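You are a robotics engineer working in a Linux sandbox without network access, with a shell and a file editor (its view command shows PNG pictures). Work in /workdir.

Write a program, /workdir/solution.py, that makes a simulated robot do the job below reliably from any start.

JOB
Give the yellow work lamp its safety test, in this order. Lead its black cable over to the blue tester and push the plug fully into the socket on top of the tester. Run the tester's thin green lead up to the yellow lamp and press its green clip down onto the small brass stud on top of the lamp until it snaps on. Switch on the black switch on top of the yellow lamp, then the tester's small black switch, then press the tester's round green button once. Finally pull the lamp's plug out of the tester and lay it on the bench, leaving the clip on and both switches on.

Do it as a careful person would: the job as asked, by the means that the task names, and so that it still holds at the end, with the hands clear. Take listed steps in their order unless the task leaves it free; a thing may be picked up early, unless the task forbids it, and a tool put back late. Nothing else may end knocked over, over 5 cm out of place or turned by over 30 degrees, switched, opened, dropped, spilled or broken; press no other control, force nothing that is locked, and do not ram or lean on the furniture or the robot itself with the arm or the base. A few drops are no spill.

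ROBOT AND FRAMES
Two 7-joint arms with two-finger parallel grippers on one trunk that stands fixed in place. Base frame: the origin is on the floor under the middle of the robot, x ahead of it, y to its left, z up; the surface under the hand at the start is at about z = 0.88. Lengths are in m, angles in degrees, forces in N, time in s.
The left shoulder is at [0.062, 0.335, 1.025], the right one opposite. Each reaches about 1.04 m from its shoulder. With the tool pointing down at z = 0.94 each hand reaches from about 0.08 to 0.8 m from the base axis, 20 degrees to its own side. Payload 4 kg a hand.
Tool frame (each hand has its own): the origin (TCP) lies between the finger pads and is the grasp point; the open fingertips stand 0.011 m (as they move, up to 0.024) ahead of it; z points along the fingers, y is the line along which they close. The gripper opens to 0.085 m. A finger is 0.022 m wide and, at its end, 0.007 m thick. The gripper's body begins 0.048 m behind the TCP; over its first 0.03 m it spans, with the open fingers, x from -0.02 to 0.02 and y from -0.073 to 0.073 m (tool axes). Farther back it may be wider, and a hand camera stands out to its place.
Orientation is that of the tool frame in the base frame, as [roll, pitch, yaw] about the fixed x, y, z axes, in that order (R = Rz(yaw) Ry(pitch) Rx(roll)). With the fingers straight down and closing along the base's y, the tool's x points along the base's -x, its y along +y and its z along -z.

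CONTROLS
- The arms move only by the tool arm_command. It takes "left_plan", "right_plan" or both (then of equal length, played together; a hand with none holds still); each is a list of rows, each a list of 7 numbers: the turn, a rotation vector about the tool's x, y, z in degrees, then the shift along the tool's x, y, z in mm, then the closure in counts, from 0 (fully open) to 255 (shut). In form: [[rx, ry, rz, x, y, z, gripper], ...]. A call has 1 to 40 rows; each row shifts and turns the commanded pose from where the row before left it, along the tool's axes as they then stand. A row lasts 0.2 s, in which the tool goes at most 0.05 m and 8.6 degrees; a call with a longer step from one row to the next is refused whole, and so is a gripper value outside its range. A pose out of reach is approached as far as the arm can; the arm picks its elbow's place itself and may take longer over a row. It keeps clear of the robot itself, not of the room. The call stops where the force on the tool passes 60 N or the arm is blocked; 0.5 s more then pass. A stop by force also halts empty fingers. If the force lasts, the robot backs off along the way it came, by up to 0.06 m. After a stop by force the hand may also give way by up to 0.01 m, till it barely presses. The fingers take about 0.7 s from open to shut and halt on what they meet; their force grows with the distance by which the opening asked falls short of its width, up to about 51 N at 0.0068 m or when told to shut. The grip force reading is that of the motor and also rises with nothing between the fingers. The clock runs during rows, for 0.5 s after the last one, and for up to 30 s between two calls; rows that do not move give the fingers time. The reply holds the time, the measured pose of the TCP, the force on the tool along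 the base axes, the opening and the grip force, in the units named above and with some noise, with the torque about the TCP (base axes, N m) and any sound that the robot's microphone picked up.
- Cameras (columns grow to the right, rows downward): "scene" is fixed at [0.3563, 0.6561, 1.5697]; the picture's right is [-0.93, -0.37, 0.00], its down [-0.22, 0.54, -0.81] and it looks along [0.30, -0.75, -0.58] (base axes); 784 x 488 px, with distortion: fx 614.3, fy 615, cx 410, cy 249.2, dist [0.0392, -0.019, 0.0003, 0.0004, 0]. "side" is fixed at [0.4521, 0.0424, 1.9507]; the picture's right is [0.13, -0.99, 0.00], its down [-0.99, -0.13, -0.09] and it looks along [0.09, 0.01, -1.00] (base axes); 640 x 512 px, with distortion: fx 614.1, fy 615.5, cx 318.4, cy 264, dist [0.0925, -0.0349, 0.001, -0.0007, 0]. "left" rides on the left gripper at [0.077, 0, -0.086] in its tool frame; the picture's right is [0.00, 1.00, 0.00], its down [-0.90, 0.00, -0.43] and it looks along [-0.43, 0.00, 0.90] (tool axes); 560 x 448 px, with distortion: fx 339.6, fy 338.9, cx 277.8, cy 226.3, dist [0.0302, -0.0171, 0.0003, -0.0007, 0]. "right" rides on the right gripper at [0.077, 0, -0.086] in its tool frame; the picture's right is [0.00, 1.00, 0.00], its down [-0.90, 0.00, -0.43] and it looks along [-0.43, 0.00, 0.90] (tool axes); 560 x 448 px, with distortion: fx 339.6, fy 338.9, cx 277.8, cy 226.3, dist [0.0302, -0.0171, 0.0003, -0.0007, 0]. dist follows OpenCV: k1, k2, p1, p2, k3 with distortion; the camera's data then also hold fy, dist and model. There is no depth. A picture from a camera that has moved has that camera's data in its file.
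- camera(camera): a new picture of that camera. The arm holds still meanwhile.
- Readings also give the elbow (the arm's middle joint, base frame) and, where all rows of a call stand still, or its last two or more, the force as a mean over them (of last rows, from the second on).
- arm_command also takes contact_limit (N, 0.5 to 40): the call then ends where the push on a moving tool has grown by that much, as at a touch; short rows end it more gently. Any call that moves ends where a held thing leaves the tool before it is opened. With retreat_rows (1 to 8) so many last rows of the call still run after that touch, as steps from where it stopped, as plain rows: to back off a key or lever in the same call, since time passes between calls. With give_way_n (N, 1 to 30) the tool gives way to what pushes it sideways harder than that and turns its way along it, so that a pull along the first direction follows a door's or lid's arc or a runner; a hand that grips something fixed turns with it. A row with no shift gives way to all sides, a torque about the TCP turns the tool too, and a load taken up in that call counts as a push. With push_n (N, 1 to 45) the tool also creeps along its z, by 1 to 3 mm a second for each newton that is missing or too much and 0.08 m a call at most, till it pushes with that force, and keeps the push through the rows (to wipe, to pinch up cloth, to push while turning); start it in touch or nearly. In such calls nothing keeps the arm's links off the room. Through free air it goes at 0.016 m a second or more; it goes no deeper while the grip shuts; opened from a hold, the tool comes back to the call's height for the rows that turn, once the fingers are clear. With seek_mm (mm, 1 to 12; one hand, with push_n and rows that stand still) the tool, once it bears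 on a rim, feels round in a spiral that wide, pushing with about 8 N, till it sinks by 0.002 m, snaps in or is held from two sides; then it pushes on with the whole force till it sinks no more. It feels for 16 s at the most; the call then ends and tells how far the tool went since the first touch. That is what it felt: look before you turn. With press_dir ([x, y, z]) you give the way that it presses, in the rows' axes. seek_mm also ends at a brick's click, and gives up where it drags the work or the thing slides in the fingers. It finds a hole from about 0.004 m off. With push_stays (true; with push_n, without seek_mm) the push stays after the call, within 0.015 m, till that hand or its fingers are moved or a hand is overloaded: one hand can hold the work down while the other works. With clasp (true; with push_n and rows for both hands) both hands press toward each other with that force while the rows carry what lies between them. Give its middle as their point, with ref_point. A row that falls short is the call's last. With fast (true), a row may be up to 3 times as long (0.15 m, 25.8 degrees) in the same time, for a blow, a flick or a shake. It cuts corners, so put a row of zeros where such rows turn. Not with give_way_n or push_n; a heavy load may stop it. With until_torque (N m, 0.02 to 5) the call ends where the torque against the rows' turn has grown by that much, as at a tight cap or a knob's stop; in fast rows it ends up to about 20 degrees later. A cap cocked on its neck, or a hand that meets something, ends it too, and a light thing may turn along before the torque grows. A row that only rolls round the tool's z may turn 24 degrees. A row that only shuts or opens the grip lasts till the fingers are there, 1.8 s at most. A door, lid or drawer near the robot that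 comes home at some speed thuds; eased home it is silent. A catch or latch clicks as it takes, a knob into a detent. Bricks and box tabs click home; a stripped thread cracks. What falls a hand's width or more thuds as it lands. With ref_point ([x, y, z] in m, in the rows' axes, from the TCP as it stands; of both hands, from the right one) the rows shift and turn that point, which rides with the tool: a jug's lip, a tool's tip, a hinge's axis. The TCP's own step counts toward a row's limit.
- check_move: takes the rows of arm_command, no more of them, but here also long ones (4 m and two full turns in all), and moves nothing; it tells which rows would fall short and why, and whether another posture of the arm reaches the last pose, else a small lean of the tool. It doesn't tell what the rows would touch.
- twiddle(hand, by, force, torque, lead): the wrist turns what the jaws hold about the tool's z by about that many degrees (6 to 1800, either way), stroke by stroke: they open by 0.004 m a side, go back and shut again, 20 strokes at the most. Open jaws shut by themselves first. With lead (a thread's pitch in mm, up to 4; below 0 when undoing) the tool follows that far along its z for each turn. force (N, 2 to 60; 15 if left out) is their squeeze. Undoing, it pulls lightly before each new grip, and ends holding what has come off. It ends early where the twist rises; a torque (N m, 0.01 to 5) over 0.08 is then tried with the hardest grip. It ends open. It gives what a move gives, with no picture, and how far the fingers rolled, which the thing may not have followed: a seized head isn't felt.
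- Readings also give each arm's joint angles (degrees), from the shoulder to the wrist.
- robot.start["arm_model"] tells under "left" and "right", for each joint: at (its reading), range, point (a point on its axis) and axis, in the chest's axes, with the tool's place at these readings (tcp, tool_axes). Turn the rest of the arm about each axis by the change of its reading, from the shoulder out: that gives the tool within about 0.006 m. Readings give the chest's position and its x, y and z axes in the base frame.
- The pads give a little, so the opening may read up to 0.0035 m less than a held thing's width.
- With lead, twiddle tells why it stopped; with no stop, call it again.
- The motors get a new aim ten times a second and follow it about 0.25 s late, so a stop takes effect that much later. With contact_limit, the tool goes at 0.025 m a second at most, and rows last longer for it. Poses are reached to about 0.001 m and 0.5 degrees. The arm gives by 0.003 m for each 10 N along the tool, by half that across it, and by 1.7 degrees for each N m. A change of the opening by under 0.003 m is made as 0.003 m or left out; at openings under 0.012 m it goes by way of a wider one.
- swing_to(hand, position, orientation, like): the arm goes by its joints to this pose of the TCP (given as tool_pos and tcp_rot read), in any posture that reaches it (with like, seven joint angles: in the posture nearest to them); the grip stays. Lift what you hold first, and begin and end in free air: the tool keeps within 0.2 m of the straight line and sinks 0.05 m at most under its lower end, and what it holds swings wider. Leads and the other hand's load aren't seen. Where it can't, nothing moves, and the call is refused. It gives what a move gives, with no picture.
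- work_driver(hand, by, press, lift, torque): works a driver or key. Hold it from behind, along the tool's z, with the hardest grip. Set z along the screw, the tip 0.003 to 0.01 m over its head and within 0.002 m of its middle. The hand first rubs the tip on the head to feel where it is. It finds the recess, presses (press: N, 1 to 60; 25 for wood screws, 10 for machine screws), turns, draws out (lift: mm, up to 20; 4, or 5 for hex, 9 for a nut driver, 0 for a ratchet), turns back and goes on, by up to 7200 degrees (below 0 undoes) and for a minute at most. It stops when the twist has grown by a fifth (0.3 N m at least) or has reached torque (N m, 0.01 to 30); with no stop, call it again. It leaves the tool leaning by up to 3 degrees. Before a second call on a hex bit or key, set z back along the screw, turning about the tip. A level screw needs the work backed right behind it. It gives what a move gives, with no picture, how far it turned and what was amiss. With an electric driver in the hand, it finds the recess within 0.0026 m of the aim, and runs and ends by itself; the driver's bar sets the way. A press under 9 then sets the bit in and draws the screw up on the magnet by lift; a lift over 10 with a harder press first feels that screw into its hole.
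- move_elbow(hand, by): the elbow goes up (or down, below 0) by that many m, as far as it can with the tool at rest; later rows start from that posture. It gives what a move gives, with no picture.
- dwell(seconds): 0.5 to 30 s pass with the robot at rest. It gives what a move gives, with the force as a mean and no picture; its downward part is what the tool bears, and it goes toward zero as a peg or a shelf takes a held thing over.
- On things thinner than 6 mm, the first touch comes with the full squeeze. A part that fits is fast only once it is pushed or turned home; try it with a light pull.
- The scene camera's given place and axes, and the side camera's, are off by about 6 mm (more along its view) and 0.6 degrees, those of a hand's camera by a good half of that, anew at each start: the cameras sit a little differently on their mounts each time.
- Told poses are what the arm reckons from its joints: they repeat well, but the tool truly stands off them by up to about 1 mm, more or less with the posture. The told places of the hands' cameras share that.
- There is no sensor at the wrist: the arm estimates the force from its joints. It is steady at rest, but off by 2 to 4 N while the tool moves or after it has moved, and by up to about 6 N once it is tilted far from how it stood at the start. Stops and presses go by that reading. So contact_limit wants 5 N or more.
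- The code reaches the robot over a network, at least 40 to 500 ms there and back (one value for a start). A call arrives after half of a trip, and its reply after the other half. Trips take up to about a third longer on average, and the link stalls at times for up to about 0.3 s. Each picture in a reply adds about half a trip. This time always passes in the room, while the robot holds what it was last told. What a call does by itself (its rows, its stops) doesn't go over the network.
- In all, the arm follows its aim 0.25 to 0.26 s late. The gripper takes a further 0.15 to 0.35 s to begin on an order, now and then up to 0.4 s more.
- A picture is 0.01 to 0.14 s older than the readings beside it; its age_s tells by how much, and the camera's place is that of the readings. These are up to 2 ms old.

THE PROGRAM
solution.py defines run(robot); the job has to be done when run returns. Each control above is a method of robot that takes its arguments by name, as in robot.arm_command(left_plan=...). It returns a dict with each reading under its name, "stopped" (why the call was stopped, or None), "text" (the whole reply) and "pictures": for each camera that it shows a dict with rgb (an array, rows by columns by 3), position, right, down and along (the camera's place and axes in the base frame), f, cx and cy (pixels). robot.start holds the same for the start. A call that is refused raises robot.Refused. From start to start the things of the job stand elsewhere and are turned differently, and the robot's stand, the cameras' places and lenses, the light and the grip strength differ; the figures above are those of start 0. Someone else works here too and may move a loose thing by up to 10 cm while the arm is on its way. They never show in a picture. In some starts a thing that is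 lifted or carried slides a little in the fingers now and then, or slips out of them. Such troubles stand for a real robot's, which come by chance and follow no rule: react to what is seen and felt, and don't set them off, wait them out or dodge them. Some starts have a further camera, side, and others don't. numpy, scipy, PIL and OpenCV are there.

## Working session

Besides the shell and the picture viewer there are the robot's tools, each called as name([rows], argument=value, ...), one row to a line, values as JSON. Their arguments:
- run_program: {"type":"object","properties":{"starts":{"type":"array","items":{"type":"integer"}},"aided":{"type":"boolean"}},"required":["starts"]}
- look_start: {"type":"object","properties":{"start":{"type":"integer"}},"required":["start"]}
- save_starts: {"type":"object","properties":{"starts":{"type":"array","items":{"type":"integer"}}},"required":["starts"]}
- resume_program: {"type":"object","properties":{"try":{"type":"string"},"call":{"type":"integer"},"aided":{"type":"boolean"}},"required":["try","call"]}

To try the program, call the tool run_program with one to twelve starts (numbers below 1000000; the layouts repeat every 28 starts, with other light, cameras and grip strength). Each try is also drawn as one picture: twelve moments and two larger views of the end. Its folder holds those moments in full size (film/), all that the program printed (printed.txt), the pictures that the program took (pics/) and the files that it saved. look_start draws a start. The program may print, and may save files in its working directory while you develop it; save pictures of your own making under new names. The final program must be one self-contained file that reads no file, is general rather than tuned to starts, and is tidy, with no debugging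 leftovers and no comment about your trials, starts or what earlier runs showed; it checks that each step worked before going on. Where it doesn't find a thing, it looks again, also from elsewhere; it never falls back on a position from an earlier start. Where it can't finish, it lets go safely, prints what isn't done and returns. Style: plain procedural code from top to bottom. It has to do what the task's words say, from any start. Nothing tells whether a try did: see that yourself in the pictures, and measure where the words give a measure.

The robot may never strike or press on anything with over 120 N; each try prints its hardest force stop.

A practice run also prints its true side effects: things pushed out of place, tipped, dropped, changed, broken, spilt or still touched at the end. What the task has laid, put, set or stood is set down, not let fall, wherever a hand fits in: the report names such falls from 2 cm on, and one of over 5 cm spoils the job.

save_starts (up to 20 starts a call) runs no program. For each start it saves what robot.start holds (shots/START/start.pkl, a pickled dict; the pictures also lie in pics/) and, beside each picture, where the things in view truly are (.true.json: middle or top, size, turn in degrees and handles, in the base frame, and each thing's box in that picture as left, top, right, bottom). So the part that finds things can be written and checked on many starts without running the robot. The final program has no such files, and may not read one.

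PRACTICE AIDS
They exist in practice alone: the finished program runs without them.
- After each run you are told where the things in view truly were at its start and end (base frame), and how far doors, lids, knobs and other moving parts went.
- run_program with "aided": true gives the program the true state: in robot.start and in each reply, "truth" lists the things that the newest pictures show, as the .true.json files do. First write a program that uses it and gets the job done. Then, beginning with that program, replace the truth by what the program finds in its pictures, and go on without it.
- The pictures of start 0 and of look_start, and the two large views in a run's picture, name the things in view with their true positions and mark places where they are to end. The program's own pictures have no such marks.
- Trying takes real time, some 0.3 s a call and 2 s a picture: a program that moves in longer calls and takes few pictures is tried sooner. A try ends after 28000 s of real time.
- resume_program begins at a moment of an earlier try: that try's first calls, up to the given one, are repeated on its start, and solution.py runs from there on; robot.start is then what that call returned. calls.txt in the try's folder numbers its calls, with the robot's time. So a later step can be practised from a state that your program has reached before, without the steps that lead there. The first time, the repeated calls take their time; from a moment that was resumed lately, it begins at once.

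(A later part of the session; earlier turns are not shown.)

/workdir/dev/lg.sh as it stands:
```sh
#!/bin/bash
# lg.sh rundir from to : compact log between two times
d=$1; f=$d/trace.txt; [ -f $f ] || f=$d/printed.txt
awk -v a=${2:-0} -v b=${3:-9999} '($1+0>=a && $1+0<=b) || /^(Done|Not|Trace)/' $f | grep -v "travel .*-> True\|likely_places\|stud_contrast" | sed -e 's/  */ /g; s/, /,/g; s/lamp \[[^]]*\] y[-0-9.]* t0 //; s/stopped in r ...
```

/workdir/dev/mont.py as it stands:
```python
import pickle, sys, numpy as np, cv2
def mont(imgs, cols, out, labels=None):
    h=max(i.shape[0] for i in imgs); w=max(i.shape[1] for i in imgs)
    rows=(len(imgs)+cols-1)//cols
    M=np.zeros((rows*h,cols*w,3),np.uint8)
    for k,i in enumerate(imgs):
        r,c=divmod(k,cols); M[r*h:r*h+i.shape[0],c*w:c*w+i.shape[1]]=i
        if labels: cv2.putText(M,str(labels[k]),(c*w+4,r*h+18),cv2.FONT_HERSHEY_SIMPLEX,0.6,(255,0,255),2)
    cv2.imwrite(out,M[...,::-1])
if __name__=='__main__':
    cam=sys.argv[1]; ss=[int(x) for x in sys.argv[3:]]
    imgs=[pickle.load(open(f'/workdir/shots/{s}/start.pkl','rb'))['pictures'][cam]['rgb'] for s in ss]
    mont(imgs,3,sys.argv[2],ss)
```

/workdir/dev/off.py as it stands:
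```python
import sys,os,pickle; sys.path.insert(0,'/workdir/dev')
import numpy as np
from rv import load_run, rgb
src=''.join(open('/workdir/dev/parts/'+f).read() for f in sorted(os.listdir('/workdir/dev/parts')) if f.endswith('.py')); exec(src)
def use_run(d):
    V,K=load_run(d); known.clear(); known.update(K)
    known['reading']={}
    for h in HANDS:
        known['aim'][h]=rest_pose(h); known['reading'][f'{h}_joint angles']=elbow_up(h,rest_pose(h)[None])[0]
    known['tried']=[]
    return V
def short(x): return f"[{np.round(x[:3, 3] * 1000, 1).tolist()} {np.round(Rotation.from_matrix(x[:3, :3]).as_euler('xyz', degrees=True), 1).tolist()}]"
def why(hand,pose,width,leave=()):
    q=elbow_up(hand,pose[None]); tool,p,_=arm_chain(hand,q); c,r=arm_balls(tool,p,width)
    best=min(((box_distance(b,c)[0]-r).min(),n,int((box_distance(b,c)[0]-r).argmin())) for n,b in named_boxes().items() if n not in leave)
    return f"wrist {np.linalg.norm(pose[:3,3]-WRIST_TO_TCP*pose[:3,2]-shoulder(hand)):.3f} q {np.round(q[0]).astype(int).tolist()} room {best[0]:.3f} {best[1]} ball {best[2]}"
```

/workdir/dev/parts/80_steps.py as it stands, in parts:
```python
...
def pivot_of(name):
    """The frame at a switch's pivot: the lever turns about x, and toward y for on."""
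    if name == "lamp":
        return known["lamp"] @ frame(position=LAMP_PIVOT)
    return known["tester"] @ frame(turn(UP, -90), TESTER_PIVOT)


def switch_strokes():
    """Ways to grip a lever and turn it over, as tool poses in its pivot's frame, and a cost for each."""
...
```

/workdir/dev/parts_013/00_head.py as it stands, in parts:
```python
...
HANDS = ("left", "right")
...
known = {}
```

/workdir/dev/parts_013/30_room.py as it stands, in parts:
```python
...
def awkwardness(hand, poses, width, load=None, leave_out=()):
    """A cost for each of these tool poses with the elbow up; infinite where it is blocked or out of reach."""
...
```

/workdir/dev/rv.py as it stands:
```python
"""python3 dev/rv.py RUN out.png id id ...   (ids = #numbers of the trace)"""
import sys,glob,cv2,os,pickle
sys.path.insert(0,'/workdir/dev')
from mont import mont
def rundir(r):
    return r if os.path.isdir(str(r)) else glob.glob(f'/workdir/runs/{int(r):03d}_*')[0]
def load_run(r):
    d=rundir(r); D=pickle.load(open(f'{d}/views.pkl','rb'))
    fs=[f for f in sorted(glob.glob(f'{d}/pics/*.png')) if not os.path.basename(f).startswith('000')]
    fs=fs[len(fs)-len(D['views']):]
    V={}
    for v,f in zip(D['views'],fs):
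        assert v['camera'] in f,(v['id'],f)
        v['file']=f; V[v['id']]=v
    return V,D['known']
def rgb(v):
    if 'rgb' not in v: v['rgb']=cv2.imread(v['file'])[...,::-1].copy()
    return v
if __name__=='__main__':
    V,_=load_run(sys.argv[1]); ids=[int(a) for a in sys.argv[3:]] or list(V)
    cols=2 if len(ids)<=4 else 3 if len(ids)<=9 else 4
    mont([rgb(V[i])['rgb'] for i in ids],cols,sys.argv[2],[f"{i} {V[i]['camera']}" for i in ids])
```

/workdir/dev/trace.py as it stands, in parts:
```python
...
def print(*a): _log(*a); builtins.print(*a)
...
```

View /tmp/a.png

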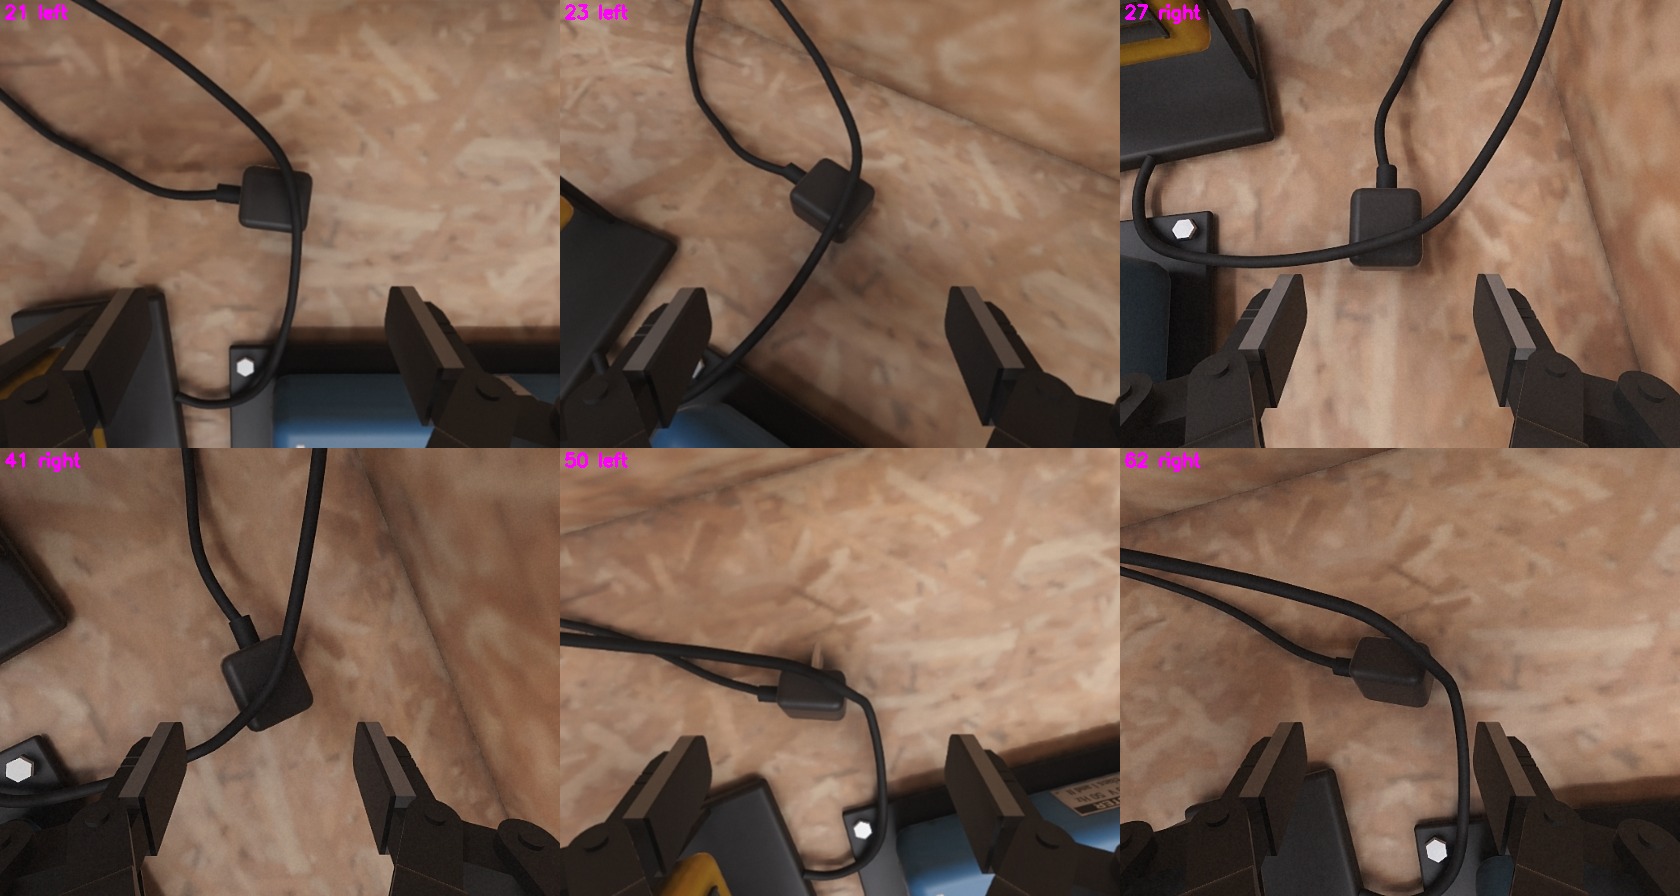

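```bash
cd /workdir; W=210 dev/lg.sh runs/016_start7 52 185 | grep -v "^ *[0-9.]* *fit (v[0-9,v]*\.\.\|map_cable\|cable_near\|stud_ev\|arm_c LR\|pic [a-z]* *$" | cut -c1-170 | head -80; echo; W=210 dev/lg.sh runs/016_start19 112 160 | tail -32
```

```text
Done: find the tester and the lamp
 52.1 #27 arm_c L 1 [815,165.3,925.3] [-179.3,29.5,154.2] q [10,51,4,57,-18,46,-153] F [1.7,1.2,1.8] w 0.036 
 52.1 close_on -> True
 52.1 take_hold -> left cpu 0.8
 52.1 insert_plug left
 52.1 best_goal left plug G -> [[550.9,-194.2,989] [0,-0,-89.8]]
 54.0 #28 arm_c L 6 [801.5,172.2,976.2] [-179.4,29.5,154.2] q [10,46,5,56,-17,50,-154] F [2.2,-0.2,-0.1] w 0.036 
 54.0 lead_round_lamp left [[550.9,-194.2,989] [0,-0,-89.8]]
 54.0 lead_round_lamp -> True
 63.0 #29 arm_c L 40 [555.6,-169.1,1049.4] [-162,17,-132.7] q [43,50,-36,40,49,85,70] F [1.2,0.2,-0.4] w 0.0364 
 65.0 #30 arm_c L 7 [542.8,-194,1044.4] [179.8,29.9,-179.8] q [45,51,-40,43,58,84,108] F [-0.4,-1.3,-1.3] w 0.0364 
 66.8 #31 move_ L 0 [543.2,-193.8,1044.6] [179.9,29.9,-179.7] q [53,47,-14,43,38,77,114] F [-0.4,0.6,0.8] w 0.0364 
 70.3 #32 arm_c R 13 [491.3,-296.5,1105] [179.6,-60,60.4] q [-41,14,-9,110,-61,75,121] F [-0.3,-0.2,-1.5] w 0.0852 
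 70.3 #33 pic right plug [0.551,-0.194,1.022] y-88.0 t0 lamp [0.55,0.272,0.967] y169.0 t0
 70.3 #34 pic left plug [0.551,-0.194,1.022] y-88.0 t0 lamp [0.55,0.272,0.967] y169.0 t0
 70.3 fit (v34,v33) [[551.1,-193.5,1031] [-0.1,0.1,-89.7]] -> ([[555.1,-193.4,1028.9] [4.4,-0.2,-90.8]],0.528)
 71.8 #35 arm_c L 3 [540.7,-193.8,1029.5] [179.6,25.4,-178.8] q [52,50,-16,38,35,81,116] F [0.3,-1.8,-0.7] w 0.0364 
 72.9 #36 arm_c L 2 [540.5,-194.7,1029.4] [179.6,25.4,-178.8] q [52,50,-16,38,35,81,116] F [0.1,-2.3,-0.2] w 0.0364 
 72.9 push_plug_home left
 75.3 #37 arm_c L 14 {'contact_limit': 8} [540.4,-194.6,1020.7] [179.7,25.4,-178.8] q [52,50,-16,40,35,80,115] F [1.5,-2,2] w 0.0364 ['STOP 9 (left hand)
 77.3 #38 arm_c L 7 {'push_n': 25} [540,-194.5,1020.5] [-179.8,26.3,-178.4] q [52,50,-16,42,36,78,114] F [-0.9,0,23.9] w 0.0364 
 79.8 #39 arm_c L 7 {'push_n': 45} [540.9,-194.4,1020] [-179.2,27.2,-177.8] q [52,49,-15,44,36,76,112] F [1.9,-2.5,2.4] w 0.036 ['STOP 7 (left hand): the arm was blocked;
 81.5 #40 arm_c L 5 {'push_n': 2} [540.9,-194.4,1021] [-179.2,27.2,-177.7] q [52,49,-15,44,36,76,112] F [2,-2.6,1.6] w 0.036 
 82.9 #41 arm_c L 1 [540.9,-194.4,1020.9] [-179.1,27.2,-177.7] q [52,49,-15,44,36,76,112] F [2,-2.7,1.7] w 0.0544 
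 84.7 #42 arm_c L 6 [520.6,-195.4,1076.2] [-179.2,27.2,-177.7] q [54,47,-15,37,36,84,115] F [-0.3,-1.4,0] w 0.054 
 84.7 push_plug_home -> True
 84.7 insert_plug -> True cpu 0.9
 84.7 #43 pic left plug [0.527,-0.195,1.049] y-48.0 t28 lamp [0.55,0.272,0.967] y169.0 t0
 84.7 #44 pic right plug [0.526,-0.195,1.049] y-48.0 t28 lamp [0.55,0.272,0.967] y169.0 t0
 84.7 fit (v43,v44) [[551.9,-194.1,1004.9] [1.7,-1,-89.2]] (16,10,6..5) -> ([[553.2,-195.8,999.4] [1.6,-0.7,-88]],0.063)
 84.7 socket_is_filled (v43,v44) -> False
 84.7 find_loose plug
 91.4 #45 arm_c L 25 [420.8,359.7,1269.9] [-180,-35.1,-0.1] q [18,-17,16,89,5,73,-1] F [0.8,-0.8,-0.3] w 0.054 
 93.3 #46 swing L 0 [419.9,359.8,1269.5] [-179.9,-35,-0.2] q [-7,-16,2,89,-5,73,9] F [0.8,0,1.6] w 0.0536 
 95.9 #47 arm_c R 8 [530.6,-232.4,1098.2] [179.6,-20,59.9] q [-7,15,-11,83,-14,71,60] F [-1.7,-1.2,-0.4] w 0.0852 
 95.9 #48 pic right plug [0.497,-0.17,0.994] y22.0 t92 lamp [0.55,0.272,0.967] y169.0 t0
 101.7 #49 arm_c R 19 [527,-105.3,1048.7] [-179.6,-59.9,-75.3] q [64,52,32,57,30,101,-113] F [-0.4,-2,0.7] w 0.0852 
 101.7 ELBOW OFF 0.063 predicted [53,51,5,56,45,108,-122]
 103.2 #50 move_ R 0 [527.1,-105.4,1048.7] [-179.8,-59.9,-75.2] q [63,52,30,57,31,102,-113] F [-0.5,-1.8,0.7] w 0.0852 
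 103.2 #51 pic right plug [0.522,-0.131,0.967] y2.0 t110 clip [0.47,0.12,0.897] y-90.0 t0
 103.2 pose_in (v48,v51) plug [0.53,-0.12,0.96] -> ([[523.4,-119.4,955.6] [82.9,8,178.7]],0.250)
 103.2 pose_in (v48,v51) plug [0.635,-0.145,0.96] -> ([[651.3,-146,931.7] [56.9,4.3,99.3]],0.322)
 103.2 socket_is_filled (v48,v51) -> False
 109.0 #52 arm_c L 14 [774.8,193.9,994.4] [-179.9,-29.9,-30.3] q [1,42,-9,62,-7,49,27] F [0.1,1.1,1] w 0.0852 
 109.0 #53 pic left plug [0.522,-0.131,0.967] y2.0 t110 clip [0.47,0.12,0.897] y-90.0 t0
 110.8 #54 arm_c L 4 [773.5,216,983.2] [-180,-40.1,-44.9] q [-16,45,-26,69,-15,40,55] F [1.3,0.5,0.8] w 0.0852 
 112.3 #55 move_ L 0 [773.7,215.6,983.4] [179.9,-40.1,-44.8] q [-10,43,-15,70,-27,42,63] F [1.4,1.4,1.5] w 0.0852 
 112.3 #56 pic left plug [0.522,-0.131,0.967] y2.0 t110 clip [0.47,0.12,0.897] y-90.0 t0
 112.3 socket_is_filled (v53,v56) -> False
 117.5 #57 arm_c R 19 [418.7,-359.9,1269.9] [179.8,-35.1,0.4] q [30,-19,22,89,12,74,-7] F [-0.4,1.1,-1.5] w 0.0852 
 118.6 #58 move_ R 0 [419,-360.4,1269.9] [179.8,-35,0.3] q [24,-18,19,89,9,73,-4] F [-0.6,0.7,-1.8] w 0.0852 
 120.8 #59 swing R 0 [420.4,-360,1269.9] [179.8,-35,0.3] q [-7,-16,2,88,-5,73,9] F [-0.6,0,-2.1] w 0.0852 
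 125.8 #60 arm_c L 20 [246.9,71.6,1009.9] [179.9,-10.1,29.9] q [68,4,4,110,11,66,-98] F [1.8,0,1.9] w 0.0852 
 125.8 #61 pic left plug [0.522,-0.131,0.967] y2.0 t110 clip [0.47,0.12,0.897] y-90.0 t0
 128.7 #62 arm_c L 7 [196.8,43,970.1] [179.8,-50.3,29.8] q [92,28,-10,109,40,85,-152] F [0.7,-0.3,1.6] w 0.0852 
 128.7 #63 pic left plug [0.522,-0.131,0.967] y2.0 t110 clip [0.47,0.12,0.897] y-90.0 t0
 128.7 pose_in (v61,v63) plug [0.27,0.095,0.989] -> ([[271.8,97,977.4] [-0.4,70.8,-0.7]],0.261)
 128.7 pose_in (v61,v63) plug [0.43,-0.025,0.911] -> ([[490.7,-47.5,865.7] [-139.8,-2.6,97.7]],0.362)
 128.7 socket_is_filled (v61,v63) -> False
 132.8 #64 arm_c L 10 [263.4,294.5,1059.6] [179.8,-10,75] q [57,-16,23,117,16,81,-113] F [0.8,-1.1,-1.3] w 0.0852 
 132.8 #65 pic left plug [0.522,-0.131,0.967] y2.0 t110 clip [0.47,0.12,0.897] y-90.0 t0
 135.4 #66 arm_c L 7 [269.8,236.2,1018.7] [179.8,-50.2,90.1] q [66,21,11,109,23,94,-152] F [2.7,-0.1,3.1] w 0.0852 
 135.4 #67 pic left plug [0.522,-0.131,0.967] y2.0 t110 clip [0.47,0.12,0.897] y-90.0 t0
 135.4 pose_in (v65,v67) plug [0.53,0.55,0.898] -> ([[551.8,562.4,887.2] [150.8,-8.5,-15.7]],0.671)
 135.4 find_loose -> True cpu 7.3
 135.4 find_loose plug
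 140.7 #68 arm_c L 13 [509.9,551.5,980.9] [-180,-20.3,14.9] q [-24,17,8,103,-12,41,23] F [0.5,-1.7,2.8] w 0.0852 
 140.7 ELBOW OFF 0.034 predicted [-9,18,27,103,-21,43,31]
 140.7 #69 pic left plug [0.522,-0.131,0.967] y2.0 t110 clip [0.47,0.12,0.897] y-90.0 t0
 144.5 #70 arm_c L 13 [505.6,642.8,930.7] [179.8,-60.2,-59.9] q [-76,64,-39,62,-21,85,115] F [-0.5,-1.1,0.7] w 0.0852 
 144.5 ELBOW OFF 0.047 predicted [-70,61,-23,62,-33,89,123]
 146.3 #71 move_ L 0 [505.8,642.9,931.2] [180,-60.2,-59.9] q [-65,59,-10,62,-43,93,128] F [0.9,-0.6,0.4] w 0.0852 
 146.3 #72 pic left plug [0.522,-0.131,0.967] y2.0 t110 lamp [0.55,0.272,0.967] y169.0 t0
 146.3 pose_in (v69,v72) plug [0.535,0.655,0.898] -> ([[529.4,663.1,876.3] [-119.6,-13.1,-94.2]],0.240)
 146.3 pose_in (v69,v72) plug [0.545,0.6,0.989] -> ([[552.9,597,998.3] [37.8,7.2,52.3]],0.185)
 146.3 socket_is_filled (v69,v72) -> False
 153.5 #73 arm_c L 20 [784.5,207,995.6] [-180,-29.9,-44.8] q [0,47,-2,53,-22,60,51] F [-1,1.1,2.2] w 0.0852 
 153.5 #74 pic left plug [0.522,-0.131,0.967] y2.0 t110 clip [0.47,0.12,0.897] y-90.0 t0
 158.8 #75 arm_c L 17 [761.1,100.3,955.1] [179.5,-59.9,45.5] q [58,69,59,52,6,60,-83] F [0,0.4,2.1] w 0.0852 
 161.2 #76 move_ L 0 [761,100.2,954.7] [179.6,-60,45.6] q [47,62,21,51,45,68,-101] F [1.7,-0.6,1.3] w 0.0852 

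 116.4 best_goal left clip G -> [[693.1,29.6,1071] [0,0,-110]]
 118.7 #58 arm_c L 4 [686.8,28.2,1112.2] [179.9,-29.9,9.8] q [37,39,6,46,17,73,-45] F [0.4,0.9,3.8] w 0.0223 
 118.7 #59 pic left plug [0.55,-0.195,0.979] y90.0 t0 clip [0.693,0.029,1.091] y-111.0 t0
 118.7 fit (v59) [[695,29.6,1091.7] [-0,-0.1,-110.2]] -> ([[691.2,29.1,1088.3] [-5.9,-2.9,-113.4]],0.685)
 120.6 #60 arm_c L 3 [687.8,28.2,1103] [178.4,-36.3,13.8] q [41,36,10,57,22,63,-54] F [0.6,-0.8,2.9] w 0.0223 
 121.8 #61 arm_c L 2 [686.4,28.5,1102.4] [179.2,-36.6,13.9] q [42,36,10,57,23,64,-55] F [0,0.9,1.3] w 0.0223 
 124.3 #62 arm_c L 12 {'contact_limit': 6} [685.9,28.2,1092.2] [179.2,-36.6,13.8] q [42,36,10,58,23,62,-55] F [-2.6,0,3.3] w 0.0223 ['STOP 9 (left hand)
 126.5 #63 arm_c L 7 {'push_n': 18} [687.2,28.5,1091.5] [178.3,-37.4,14.5] q [42,36,11,60,24,60,-56] F [-1.1,1.1,18.1] w 0.0223 
 128.7 #64 arm_c L 7 {'push_n': 30} [687.3,28.7,1091.2] [177.8,-38.3,14.9] q [43,35,11,61,24,58,-58] F [-1.8,3.8,29.6] w 0.0223 
 130.5 #65 arm_c L 5 {'push_n': 2} [686.8,27.9,1091.5] [179.1,-36.5,14] q [42,36,10,58,23,62,-55] F [-1.5,1.7,3] w 0.0223 
 132.7 #66 arm_c L 7 {'push_n': 20,'seek_mm': 4} [684.7,26.7,1091.7] [179.5,-38,14.1] q [44,36,12,60,24,61,-57] F [-3.3,1.6,1.9] w 0.0223 ['the left tool went since the first touch: [-0.0024,-0.0014,','heard: s
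 134.5 #67 arm_c L 5 {'push_n': 2} [684.8,26.6,1091.7] [179.6,-38,14.1] q [44,36,12,60,24,61,-57] F [-3.3,1.4,0.6] w 0.0223 
 135.8 #68 arm_c L 1 [685.3,26.7,1092.8] [179.5,-38,14.1] q [44,36,12,59,24,61,-57] F [-2.1,1.9,1.7] w 0.0377 
 137.8 #69 arm_c L 6 [657.9,20.4,1142.8] [179.5,-38,14.1] q [46,33,11,56,24,68,-56] F [1.3,1.3,1.8] w 0.0377 
 137.8 snap_clip -> True cpu 1.0
 137.8 #70 pic left plug [0.55,-0.195,0.979] y90.0 t0 clip [0.694,0.029,1.071] y-107.0 t0
 137.8 fit (v70) [[693.1,29.6,1071] [0,0,-110]] (12,8,5..5) -> ([[693.4,29.1,1071.2] [-0.2,-0.2,-107.4]],0.889)
 137.8 clip_is_on v70 -> True
Done: snap the clip onto the stud
 137.8 switch_on lamp
 137.8 switch_on -> False
Not done: switch the lamp on
Not done: switch the tester on
Not done: press the test button
Not done: unplug the lamp and lay the plug on the bench
Not done: see that the clip and both switches are still on
 142.2 #71 arm_c L 13 [420.1,361,1269.7] [179.7,-34.8,0] q [34,-20,24,89,13,74,-8] F [-0.5,1.1,2] w 0.0377 
 143.5 #72 move_ L 0 [420.4,360.8,1269.7] [179.8,-34.9,0] q [27,-18,21,89,10,73,-5] F [1.9,0.6,2.5] w 0.0377 
 146.0 #73 swing L 0 [419.9,360,1269.8] [179.8,-34.8,0.1] q [-6,-16,2,88,-5,73,9] F [0.1,2.7,1.3] w 0.0377 
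 149.3 #74 arm_c R 11 [419.5,-359.2,1270.4] [-180,-35.2,-0.4] q [-57,-19,-26,88,-25,78,28] F [-0.4,0.4,0.2] w 0.0852 
 150.8 #75 move_ R 0 [419.6,-359.3,1270.2] [-180,-35.2,-0.3] q [-46,-18,-20,88,-20,76,24] F [-1.1,0.4,-1.1] w 0.0852 
 153.5 #76 swing R 0 [419.6,-359.9,1269.6] [180,-35.1,-0.2] q [-8,-16,1,89,-5,73,9] F [-0.6,0.9,-0.4] w 0.0852 
```

```bash
cd /workdir; python3 dev/rv.py runs/016_start7 /tmp/a.png 33 34 43 44 48 51 65 67 69
```

```text
(no output)
```

View /tmp/a.png

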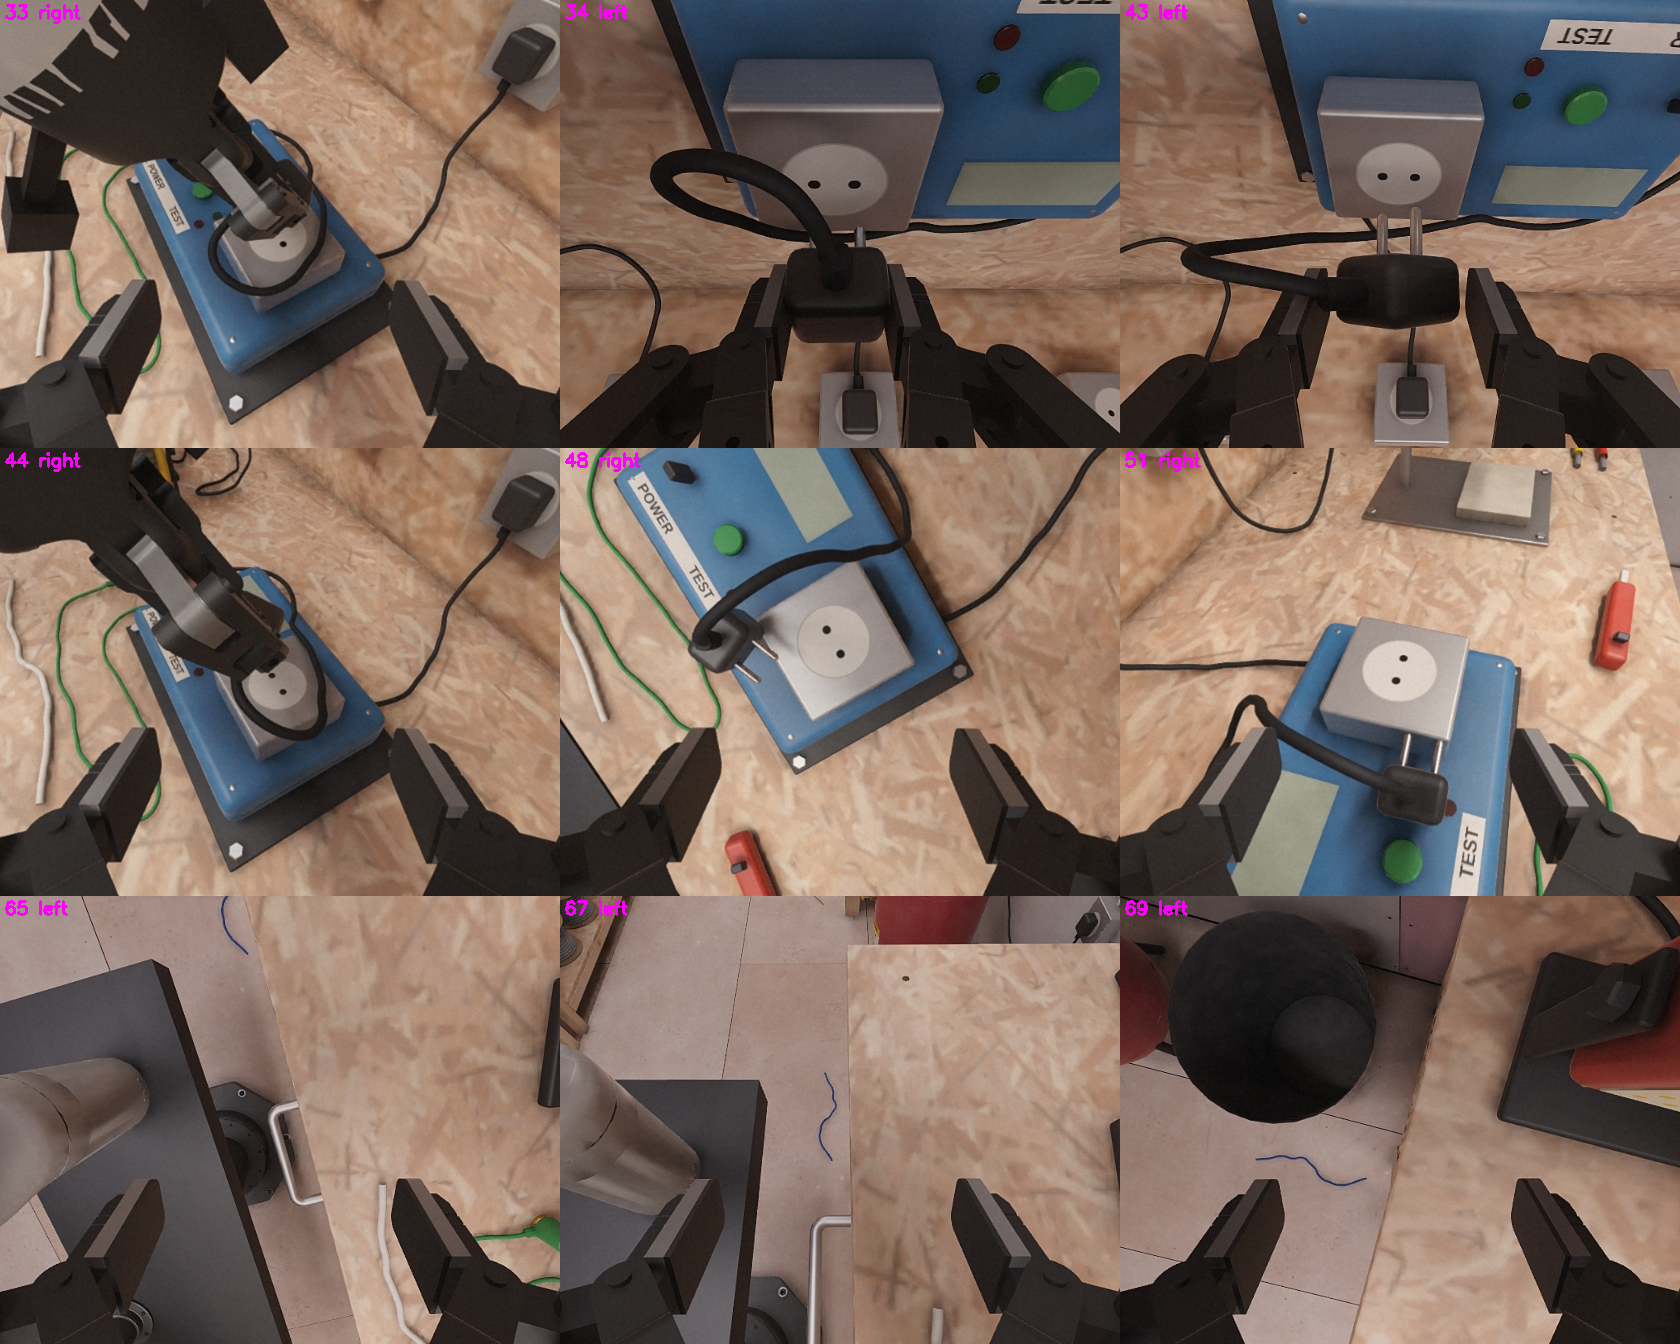

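```bash
cd /workdir; W=170 dev/lg.sh runs/016_start15 205 420 | grep -v "^ *[0-9.]* *fit (v[0-9,v]*\.\.\|map_cable\|cable_near\|stud_ev\|arm_c LR\|pic [a-z]* *$\|move_\|swing\|ELBOW" | awk '{ if ($1+0<240 || $1+0>360) print }' | cut -c1-150 | head -64; echo; W=210 dev/lg.sh runs/016_start6 232 300 | grep -A30 still_set | grep -v "move_\|swing\|arm_c" | head -20
```

```text
Done: find the tester and the lamp
Done: plug the lamp into the tester
 208.4 #110 arm_c L 16 [503.6,86.9,968.2] [-179.5,-20.3,-50.7] q [-14,29,-54,101,26,43,2] F [-0.2,-0.9,-0.2] w 0.042 
 210.3 close_on left clip [[-4,-3.4,20.5] [180,-20,40]] [[-4,-3.4,20.5] [180,-20,40]]
 210.3 #112 pic left plug [0.6,-0.245,0.979] y-90.0 t0 clip [0.52,0.07,0.897] y-90.0 t0
 210.3 fit (v112) [[519.4,69.6,896.5] [0.4,0.3,-90.3]] (14,8,5..5) -> ([[519.1,69.5,896.2] [0.1,0.6,-89.9]],0.713)
 214.0 #113 arm_c L 14 {'contact_limit': 12} [516.1,72.8,915.8] [-179.4,-19.9,-50.4] q [8,28,-23,103,6,33,18] F [1.3,-0.2,3] w 0.042 
 216.0 #114 arm_c L 1 [516.1,72.8,916] [-179.4,-19.9,-50.4] q [8,28,-23,103,6,33,18] F [1.2,0.1,3.2] w 0.0224 
 216.0 close_on -> True
 216.0 take_hold -> left cpu 1.0
 217.8 #115 arm_c L 6 [509,80.8,967.8] [-179.3,-19.9,-50.4] q [6,22,-25,100,4,41,20] F [0.3,0.3,-0.6] w 0.0224 
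 217.8 snap_clip left
 217.8 check_lamp left arr(2,4)
 220.6 #116 arm_c L 9 [672.1,118.4,1154.2] [179.9,-30.3,-45.1] q [-1,30,-25,56,-1,68,28] F [0,-1,0.9] w 0.0224 
 220.6 #117 pic left plug [0.6,-0.245,0.979] y-90.0 t0 clip [0.678,0.113,1.136] y-87.0 t11
 220.6 fit (v117) [[717.4,75.3,880] [-0,-0,166.6]] -> ([[712.8,68.7,880] [-0,-0,158.8]],0.126)
 220.6 find_lamp (v117)
 220.6 fit (v117) [[760,20,880] [0,0,100]] (25,16,12..7) -> ([[762.2,12.7,880] [0,-0,104.1]],0.950)
 220.6 find_lamp -> True
 222.7 #118 arm_c L 4 [707.2,42.8,1153.5] [-179.9,-30.2,-30.1] q [16,36,-15,45,8,70,3] F [0.2,-1.2,-0.6] w 0.0224 
 222.7 #119 pic left plug [0.6,-0.245,0.979] y-90.0 t0 clip [0.714,0.039,1.136] y-72.0 t11
 222.7 fit (v119) [[762.2,12.7,880] [0,-0,104.1]] -> ([[762.7,12.5,879.9] [-0,-0,104.3]],0.911)
 222.7 check_lamp -> v119 cpu 0.7
 222.7 best_goal left clip G -> None
 222.7 snap_clip -> False cpu 0.7
 222.7 put_away left clip
 222.7 lay_down left clip
 222.7 best_goal left clip G -> [[519.1,69.5,896.2] [0.1,0.6,-89.9]]
 226.6 #120 arm_c L 13 [514.4,74,936.4] [-179.2,-19.7,-50.1] q [8,26,-23,101,5,36,18] F [1.3,-0.6,1.2] w 0.022 
 229.2 #121 arm_c L 12 {'contact_limit': 6} [515.3,73.6,916.8] [-179.2,-19.7,-50.1] q [9,27,-22,103,6,33,18] F [0.9,0.8,2.1] w 0.022 ['STOP 10 (left h
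 230.5 #122 arm_c L 1 [515.3,73.6,916.8] [-179.2,-19.7,-50.1] q [9,27,-22,103,6,33,18] F [0.9,0.7,1.8] w 0.0423 
 232.4 #123 arm_c L 6 [505.5,85.1,973.9] [-179.2,-19.7,-50.1] q [6,21,-25,100,3,42,20] F [-1,0.5,0.4] w 0.0423 
 232.4 lay_down -> None
 232.4 survey
 236.2 #124 arm_c L 13 [421.4,361.6,1269.1] [179.7,-35,-0.1] q [-16,-16,-3,88,-9,73,13] F [0.7,-0.7,-0.2] w 0.0851 
 239.2 #125 arm_c R 10 [419.1,-360.5,1269] [-179.8,-35.1,0] q [-16,-16,-3,89,-9,73,12] F [-0.6,-2.4,1.5] w 0.0847 
 239.2 #126 pic scene plug [0.6,-0.245,0.979] y-90.0 t0 lamp [0.764,0.013,0.967] y104.0 t0
 239.2 #127 pic side plug [0.6,-0.245,0.979] y-90.0 t0 lamp [0.764,0.013,0.967] y104.0 t0
Done: snap the clip onto the stud
Done: switch the lamp on
Done: switch the tester on
Done: press the test button
 362.9 close_on right plug [[-0,-4.9,13.4] [180,-20,90]] [[-0,-4.9,13.4] [180,-20,90]]
 362.9 #197 pic right plug [0.6,-0.245,0.979] y-90.0 t0 clip [0.754,0.053,1.071] y-71.0 t0
 362.9 socket_is_filled (v197) -> True
 366.4 #198 arm_c R 13 {'contact_limit': 12} [594.3,-244.6,1002.4] [-180,-20.1,-0.1] q [-15,25,-38,92,-152,-51,147] F [-0.4,-1.8,1.8] w 0.0623 
 370.1 #199 arm_c R 1 [593.8,-246.1,1003.2] [179.8,-20.1,-0.1] q [-15,25,-38,92,-152,-51,147] F [-0.9,15,-13.6] w 0.0357 
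 370.1 close_on -> True
 370.1 take_hold -> right cpu 1.0
 370.1 pull_plug right
 372.8 #200 arm_c R 10 [593.3,-245.9,1006.7] [-180,-18.9,0] q [-16,26,-39,90,-152,-54,148] F [5.5,-2.5,-25.3] w 0.0357 
 374.4 #201 arm_c R 5 [593.8,-244.2,1057.1] [180,-20,-0.2] q [-18,24,-45,85,-152,-61,149] F [-0.7,-1.5,0.1] w 0.0357 ['heard: pop']
 374.4 pull_plug -> True
 374.4 #202 pic right plug [0.601,-0.243,1.031] y-90.0 t1 clip [0.754,0.053,1.071] y-71.0 t0
 374.4 fit (v202) [[598.7,-244.2,1043.7] [0,-0,-90.2]] -> ([[599.9,-243.7,1040.8] [1.1,-0.4,-90.7]],0.728)
 374.4 lay_down right plug
 374.4 best_goal right plug G -> [[749.5,-135,910.8] [0,0,-90]]
 378.8 #203 arm_c R 13 [743,-135.5,946.3] [-179.3,-18.7,0] q [4,52,-37,55,-141,-65,143] F [-0.2,-1.4,1.5] w 0.036 
 382.4 #205 arm_c R 17 {'contact_limit': 6} [744,-135.9,933.9] [-179.3,-18.8,0] q [10,49,-20,57,-156,-59,150] F [-0.8,-1.9,1.8] w 0.0364 ['STOP 6 (rig
 383.9 #206 arm_c R 1 [743.6,-135.8,934.7] [-179.2,-18.8,0] q [10,49,-20,57,-156,-59,150] F [-0.5,-1.9,0.6] w 0.0619 
 385.8 #207 arm_c R 6 [728.4,-135.4,991.9] [-179.3,-18.8,0.1] q [7,46,-29,54,-150,-67,148] F [-0.3,-1.1,0.9] w 0.0619 
 385.8 lay_down -> None
 385.8 find_loose plug
 387.7 #208 arm_c R 4 [705,-134.4,1010.5] [179.9,-20,0.3] q [7,42,-29,60,-149,-66,145] F [-1.7,-1.8,-0.8] w 0.0851 

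 241.6 still_set
 245.5 #120 pic right plug [0.844,-0.084,0.901] y149.0 t22 clip [0.456,0.344,1.071] y-33.0 t0
 249.9 check_lamp left
 251.9 #123 pic left plug [0.844,-0.084,0.901] y149.0 t22 clip [0.456,0.344,1.071] y-33.0 t0
 251.9 fit (v123) [[493.8,356.3,879.9] [0,-0,-162.7]] -> ([[493.9,356.6,880] [0,-0,-162.3]],0.893)
 251.9 check_lamp -> v123
 251.9 fit (v123) [[455.8,344.4,1071] [-0,0,-29.6]] (12,8,5..5) -> ([[451.1,342.7,1071.7] [-0.4,1.5,-32]],0.712)
 251.9 clip_is_on v123 -> False
 251.9 still_set -> False cpu 1.4
Not done: see that the clip and both switches are still on
```

```bash
cd /workdir; cat > /tmp/t9.py <<'E'
exec(open('/workdir/dev/off.py').read())
V=use_run('/workdir/runs/016_start19'); print(short(known['lamp']),short(known['clip']))
S,C=switch_strokes(); P=pivot_of('lamp')@S; print(S.shape)
for h in HANDS:
    c=awkwardness(h,P.reshape(-1,4,4),0.022,None,('lamp switch','lamp head','other arm')).reshape(len(P),-1)
    n=np.isfinite(c).sum(axis=1); print(h,np.bincount(n))
    for i in np.argsort(-n)[:5]:
        k=int(np.argmax(~np.isfinite(c[i]))); print('  ',n[i],k,short(P[i,k]),why(h,P[i,k],0.022,('lamp switch','lamp head')))
E
python3 /tmp/t9.py
```

```text
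[[721.3, 58.0, 880.0] [-0.0, -0.0, -134.9]] [[693.1, 29.6, 1071.0] [0.0, 0.0, -110.0]]
(212, 6, 4, 4)
left [117  34  34  13  12   2]
   5 5 [[721.4, 88.6, 1116.4] [170.7, -36.6, -68.5]] wrist 0.724 q [5, 55, 0, 18, -37, 97, 59] room -0.028 shelf ball 40
   5 5 [[721.4, 88.6, 1116.4] [-170.7, 36.6, 111.5]] wrist 0.724 q [5, 55, 0, 18, -37, 97, -121] room -0.028 shelf ball 40
   4 0 [[695.3, 118.6, 1071.6] [-103.1, -75.1, -147.9]] wrist 0.539 q [-9, 48, 0, 86, -95, 80, 149] room -0.056 other lamp switch ball 40
   4 4 [[724.9, 62.0, 1086.2] [171.7, -26.7, -70.2]] wrist 0.750 q [10, 69, 0, -13, -29, 114, 47] room -0.017 shelf ball 40
   4 0 [[684.9, 112.1, 1066.6] [-96.5, -82.5, -141.4]] wrist 0.462 q [-48, 83, -87, 105, 40, -3, 53] room -0.013 other lamp head ball 28
right [190  18   4]
   2 2 [[711.6, 59.7, 1087.0] [-165.0, 15.5, -115.2]] wrist 0.740 q [33, 61, 0, 1, 5, 97, -149] room -0.015 shelf ball 40
   2 2 [[712.5, 56.4, 1086.5] [-166.0, 21.8, -98.7]] wrist 0.720 q [27, 51, 0, 26, -9, 79, -129] room -0.023 shelf ball 40
   2 2 [[711.6, 59.7, 1087.0] [165.0, -15.5, 64.8]] wrist 0.740 q [33, 61, 0, 1, 5, 97, 31] room -0.015 shelf ball 40
   2 2 [[712.5, 56.4, 1086.5] [166.0, -21.8, 81.3]] wrist 0.720 q [27, 51, 0, 26, -9, 79, 51] room -0.024 shelf ball 40
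   1 1 [[700.9, 72.9, 1066.0] [96.5, -82.5, 51.6]] wrist 0.684 q [56, 67, 0, 44, 90, 88, -104] room -0.000 clip ball 6
```

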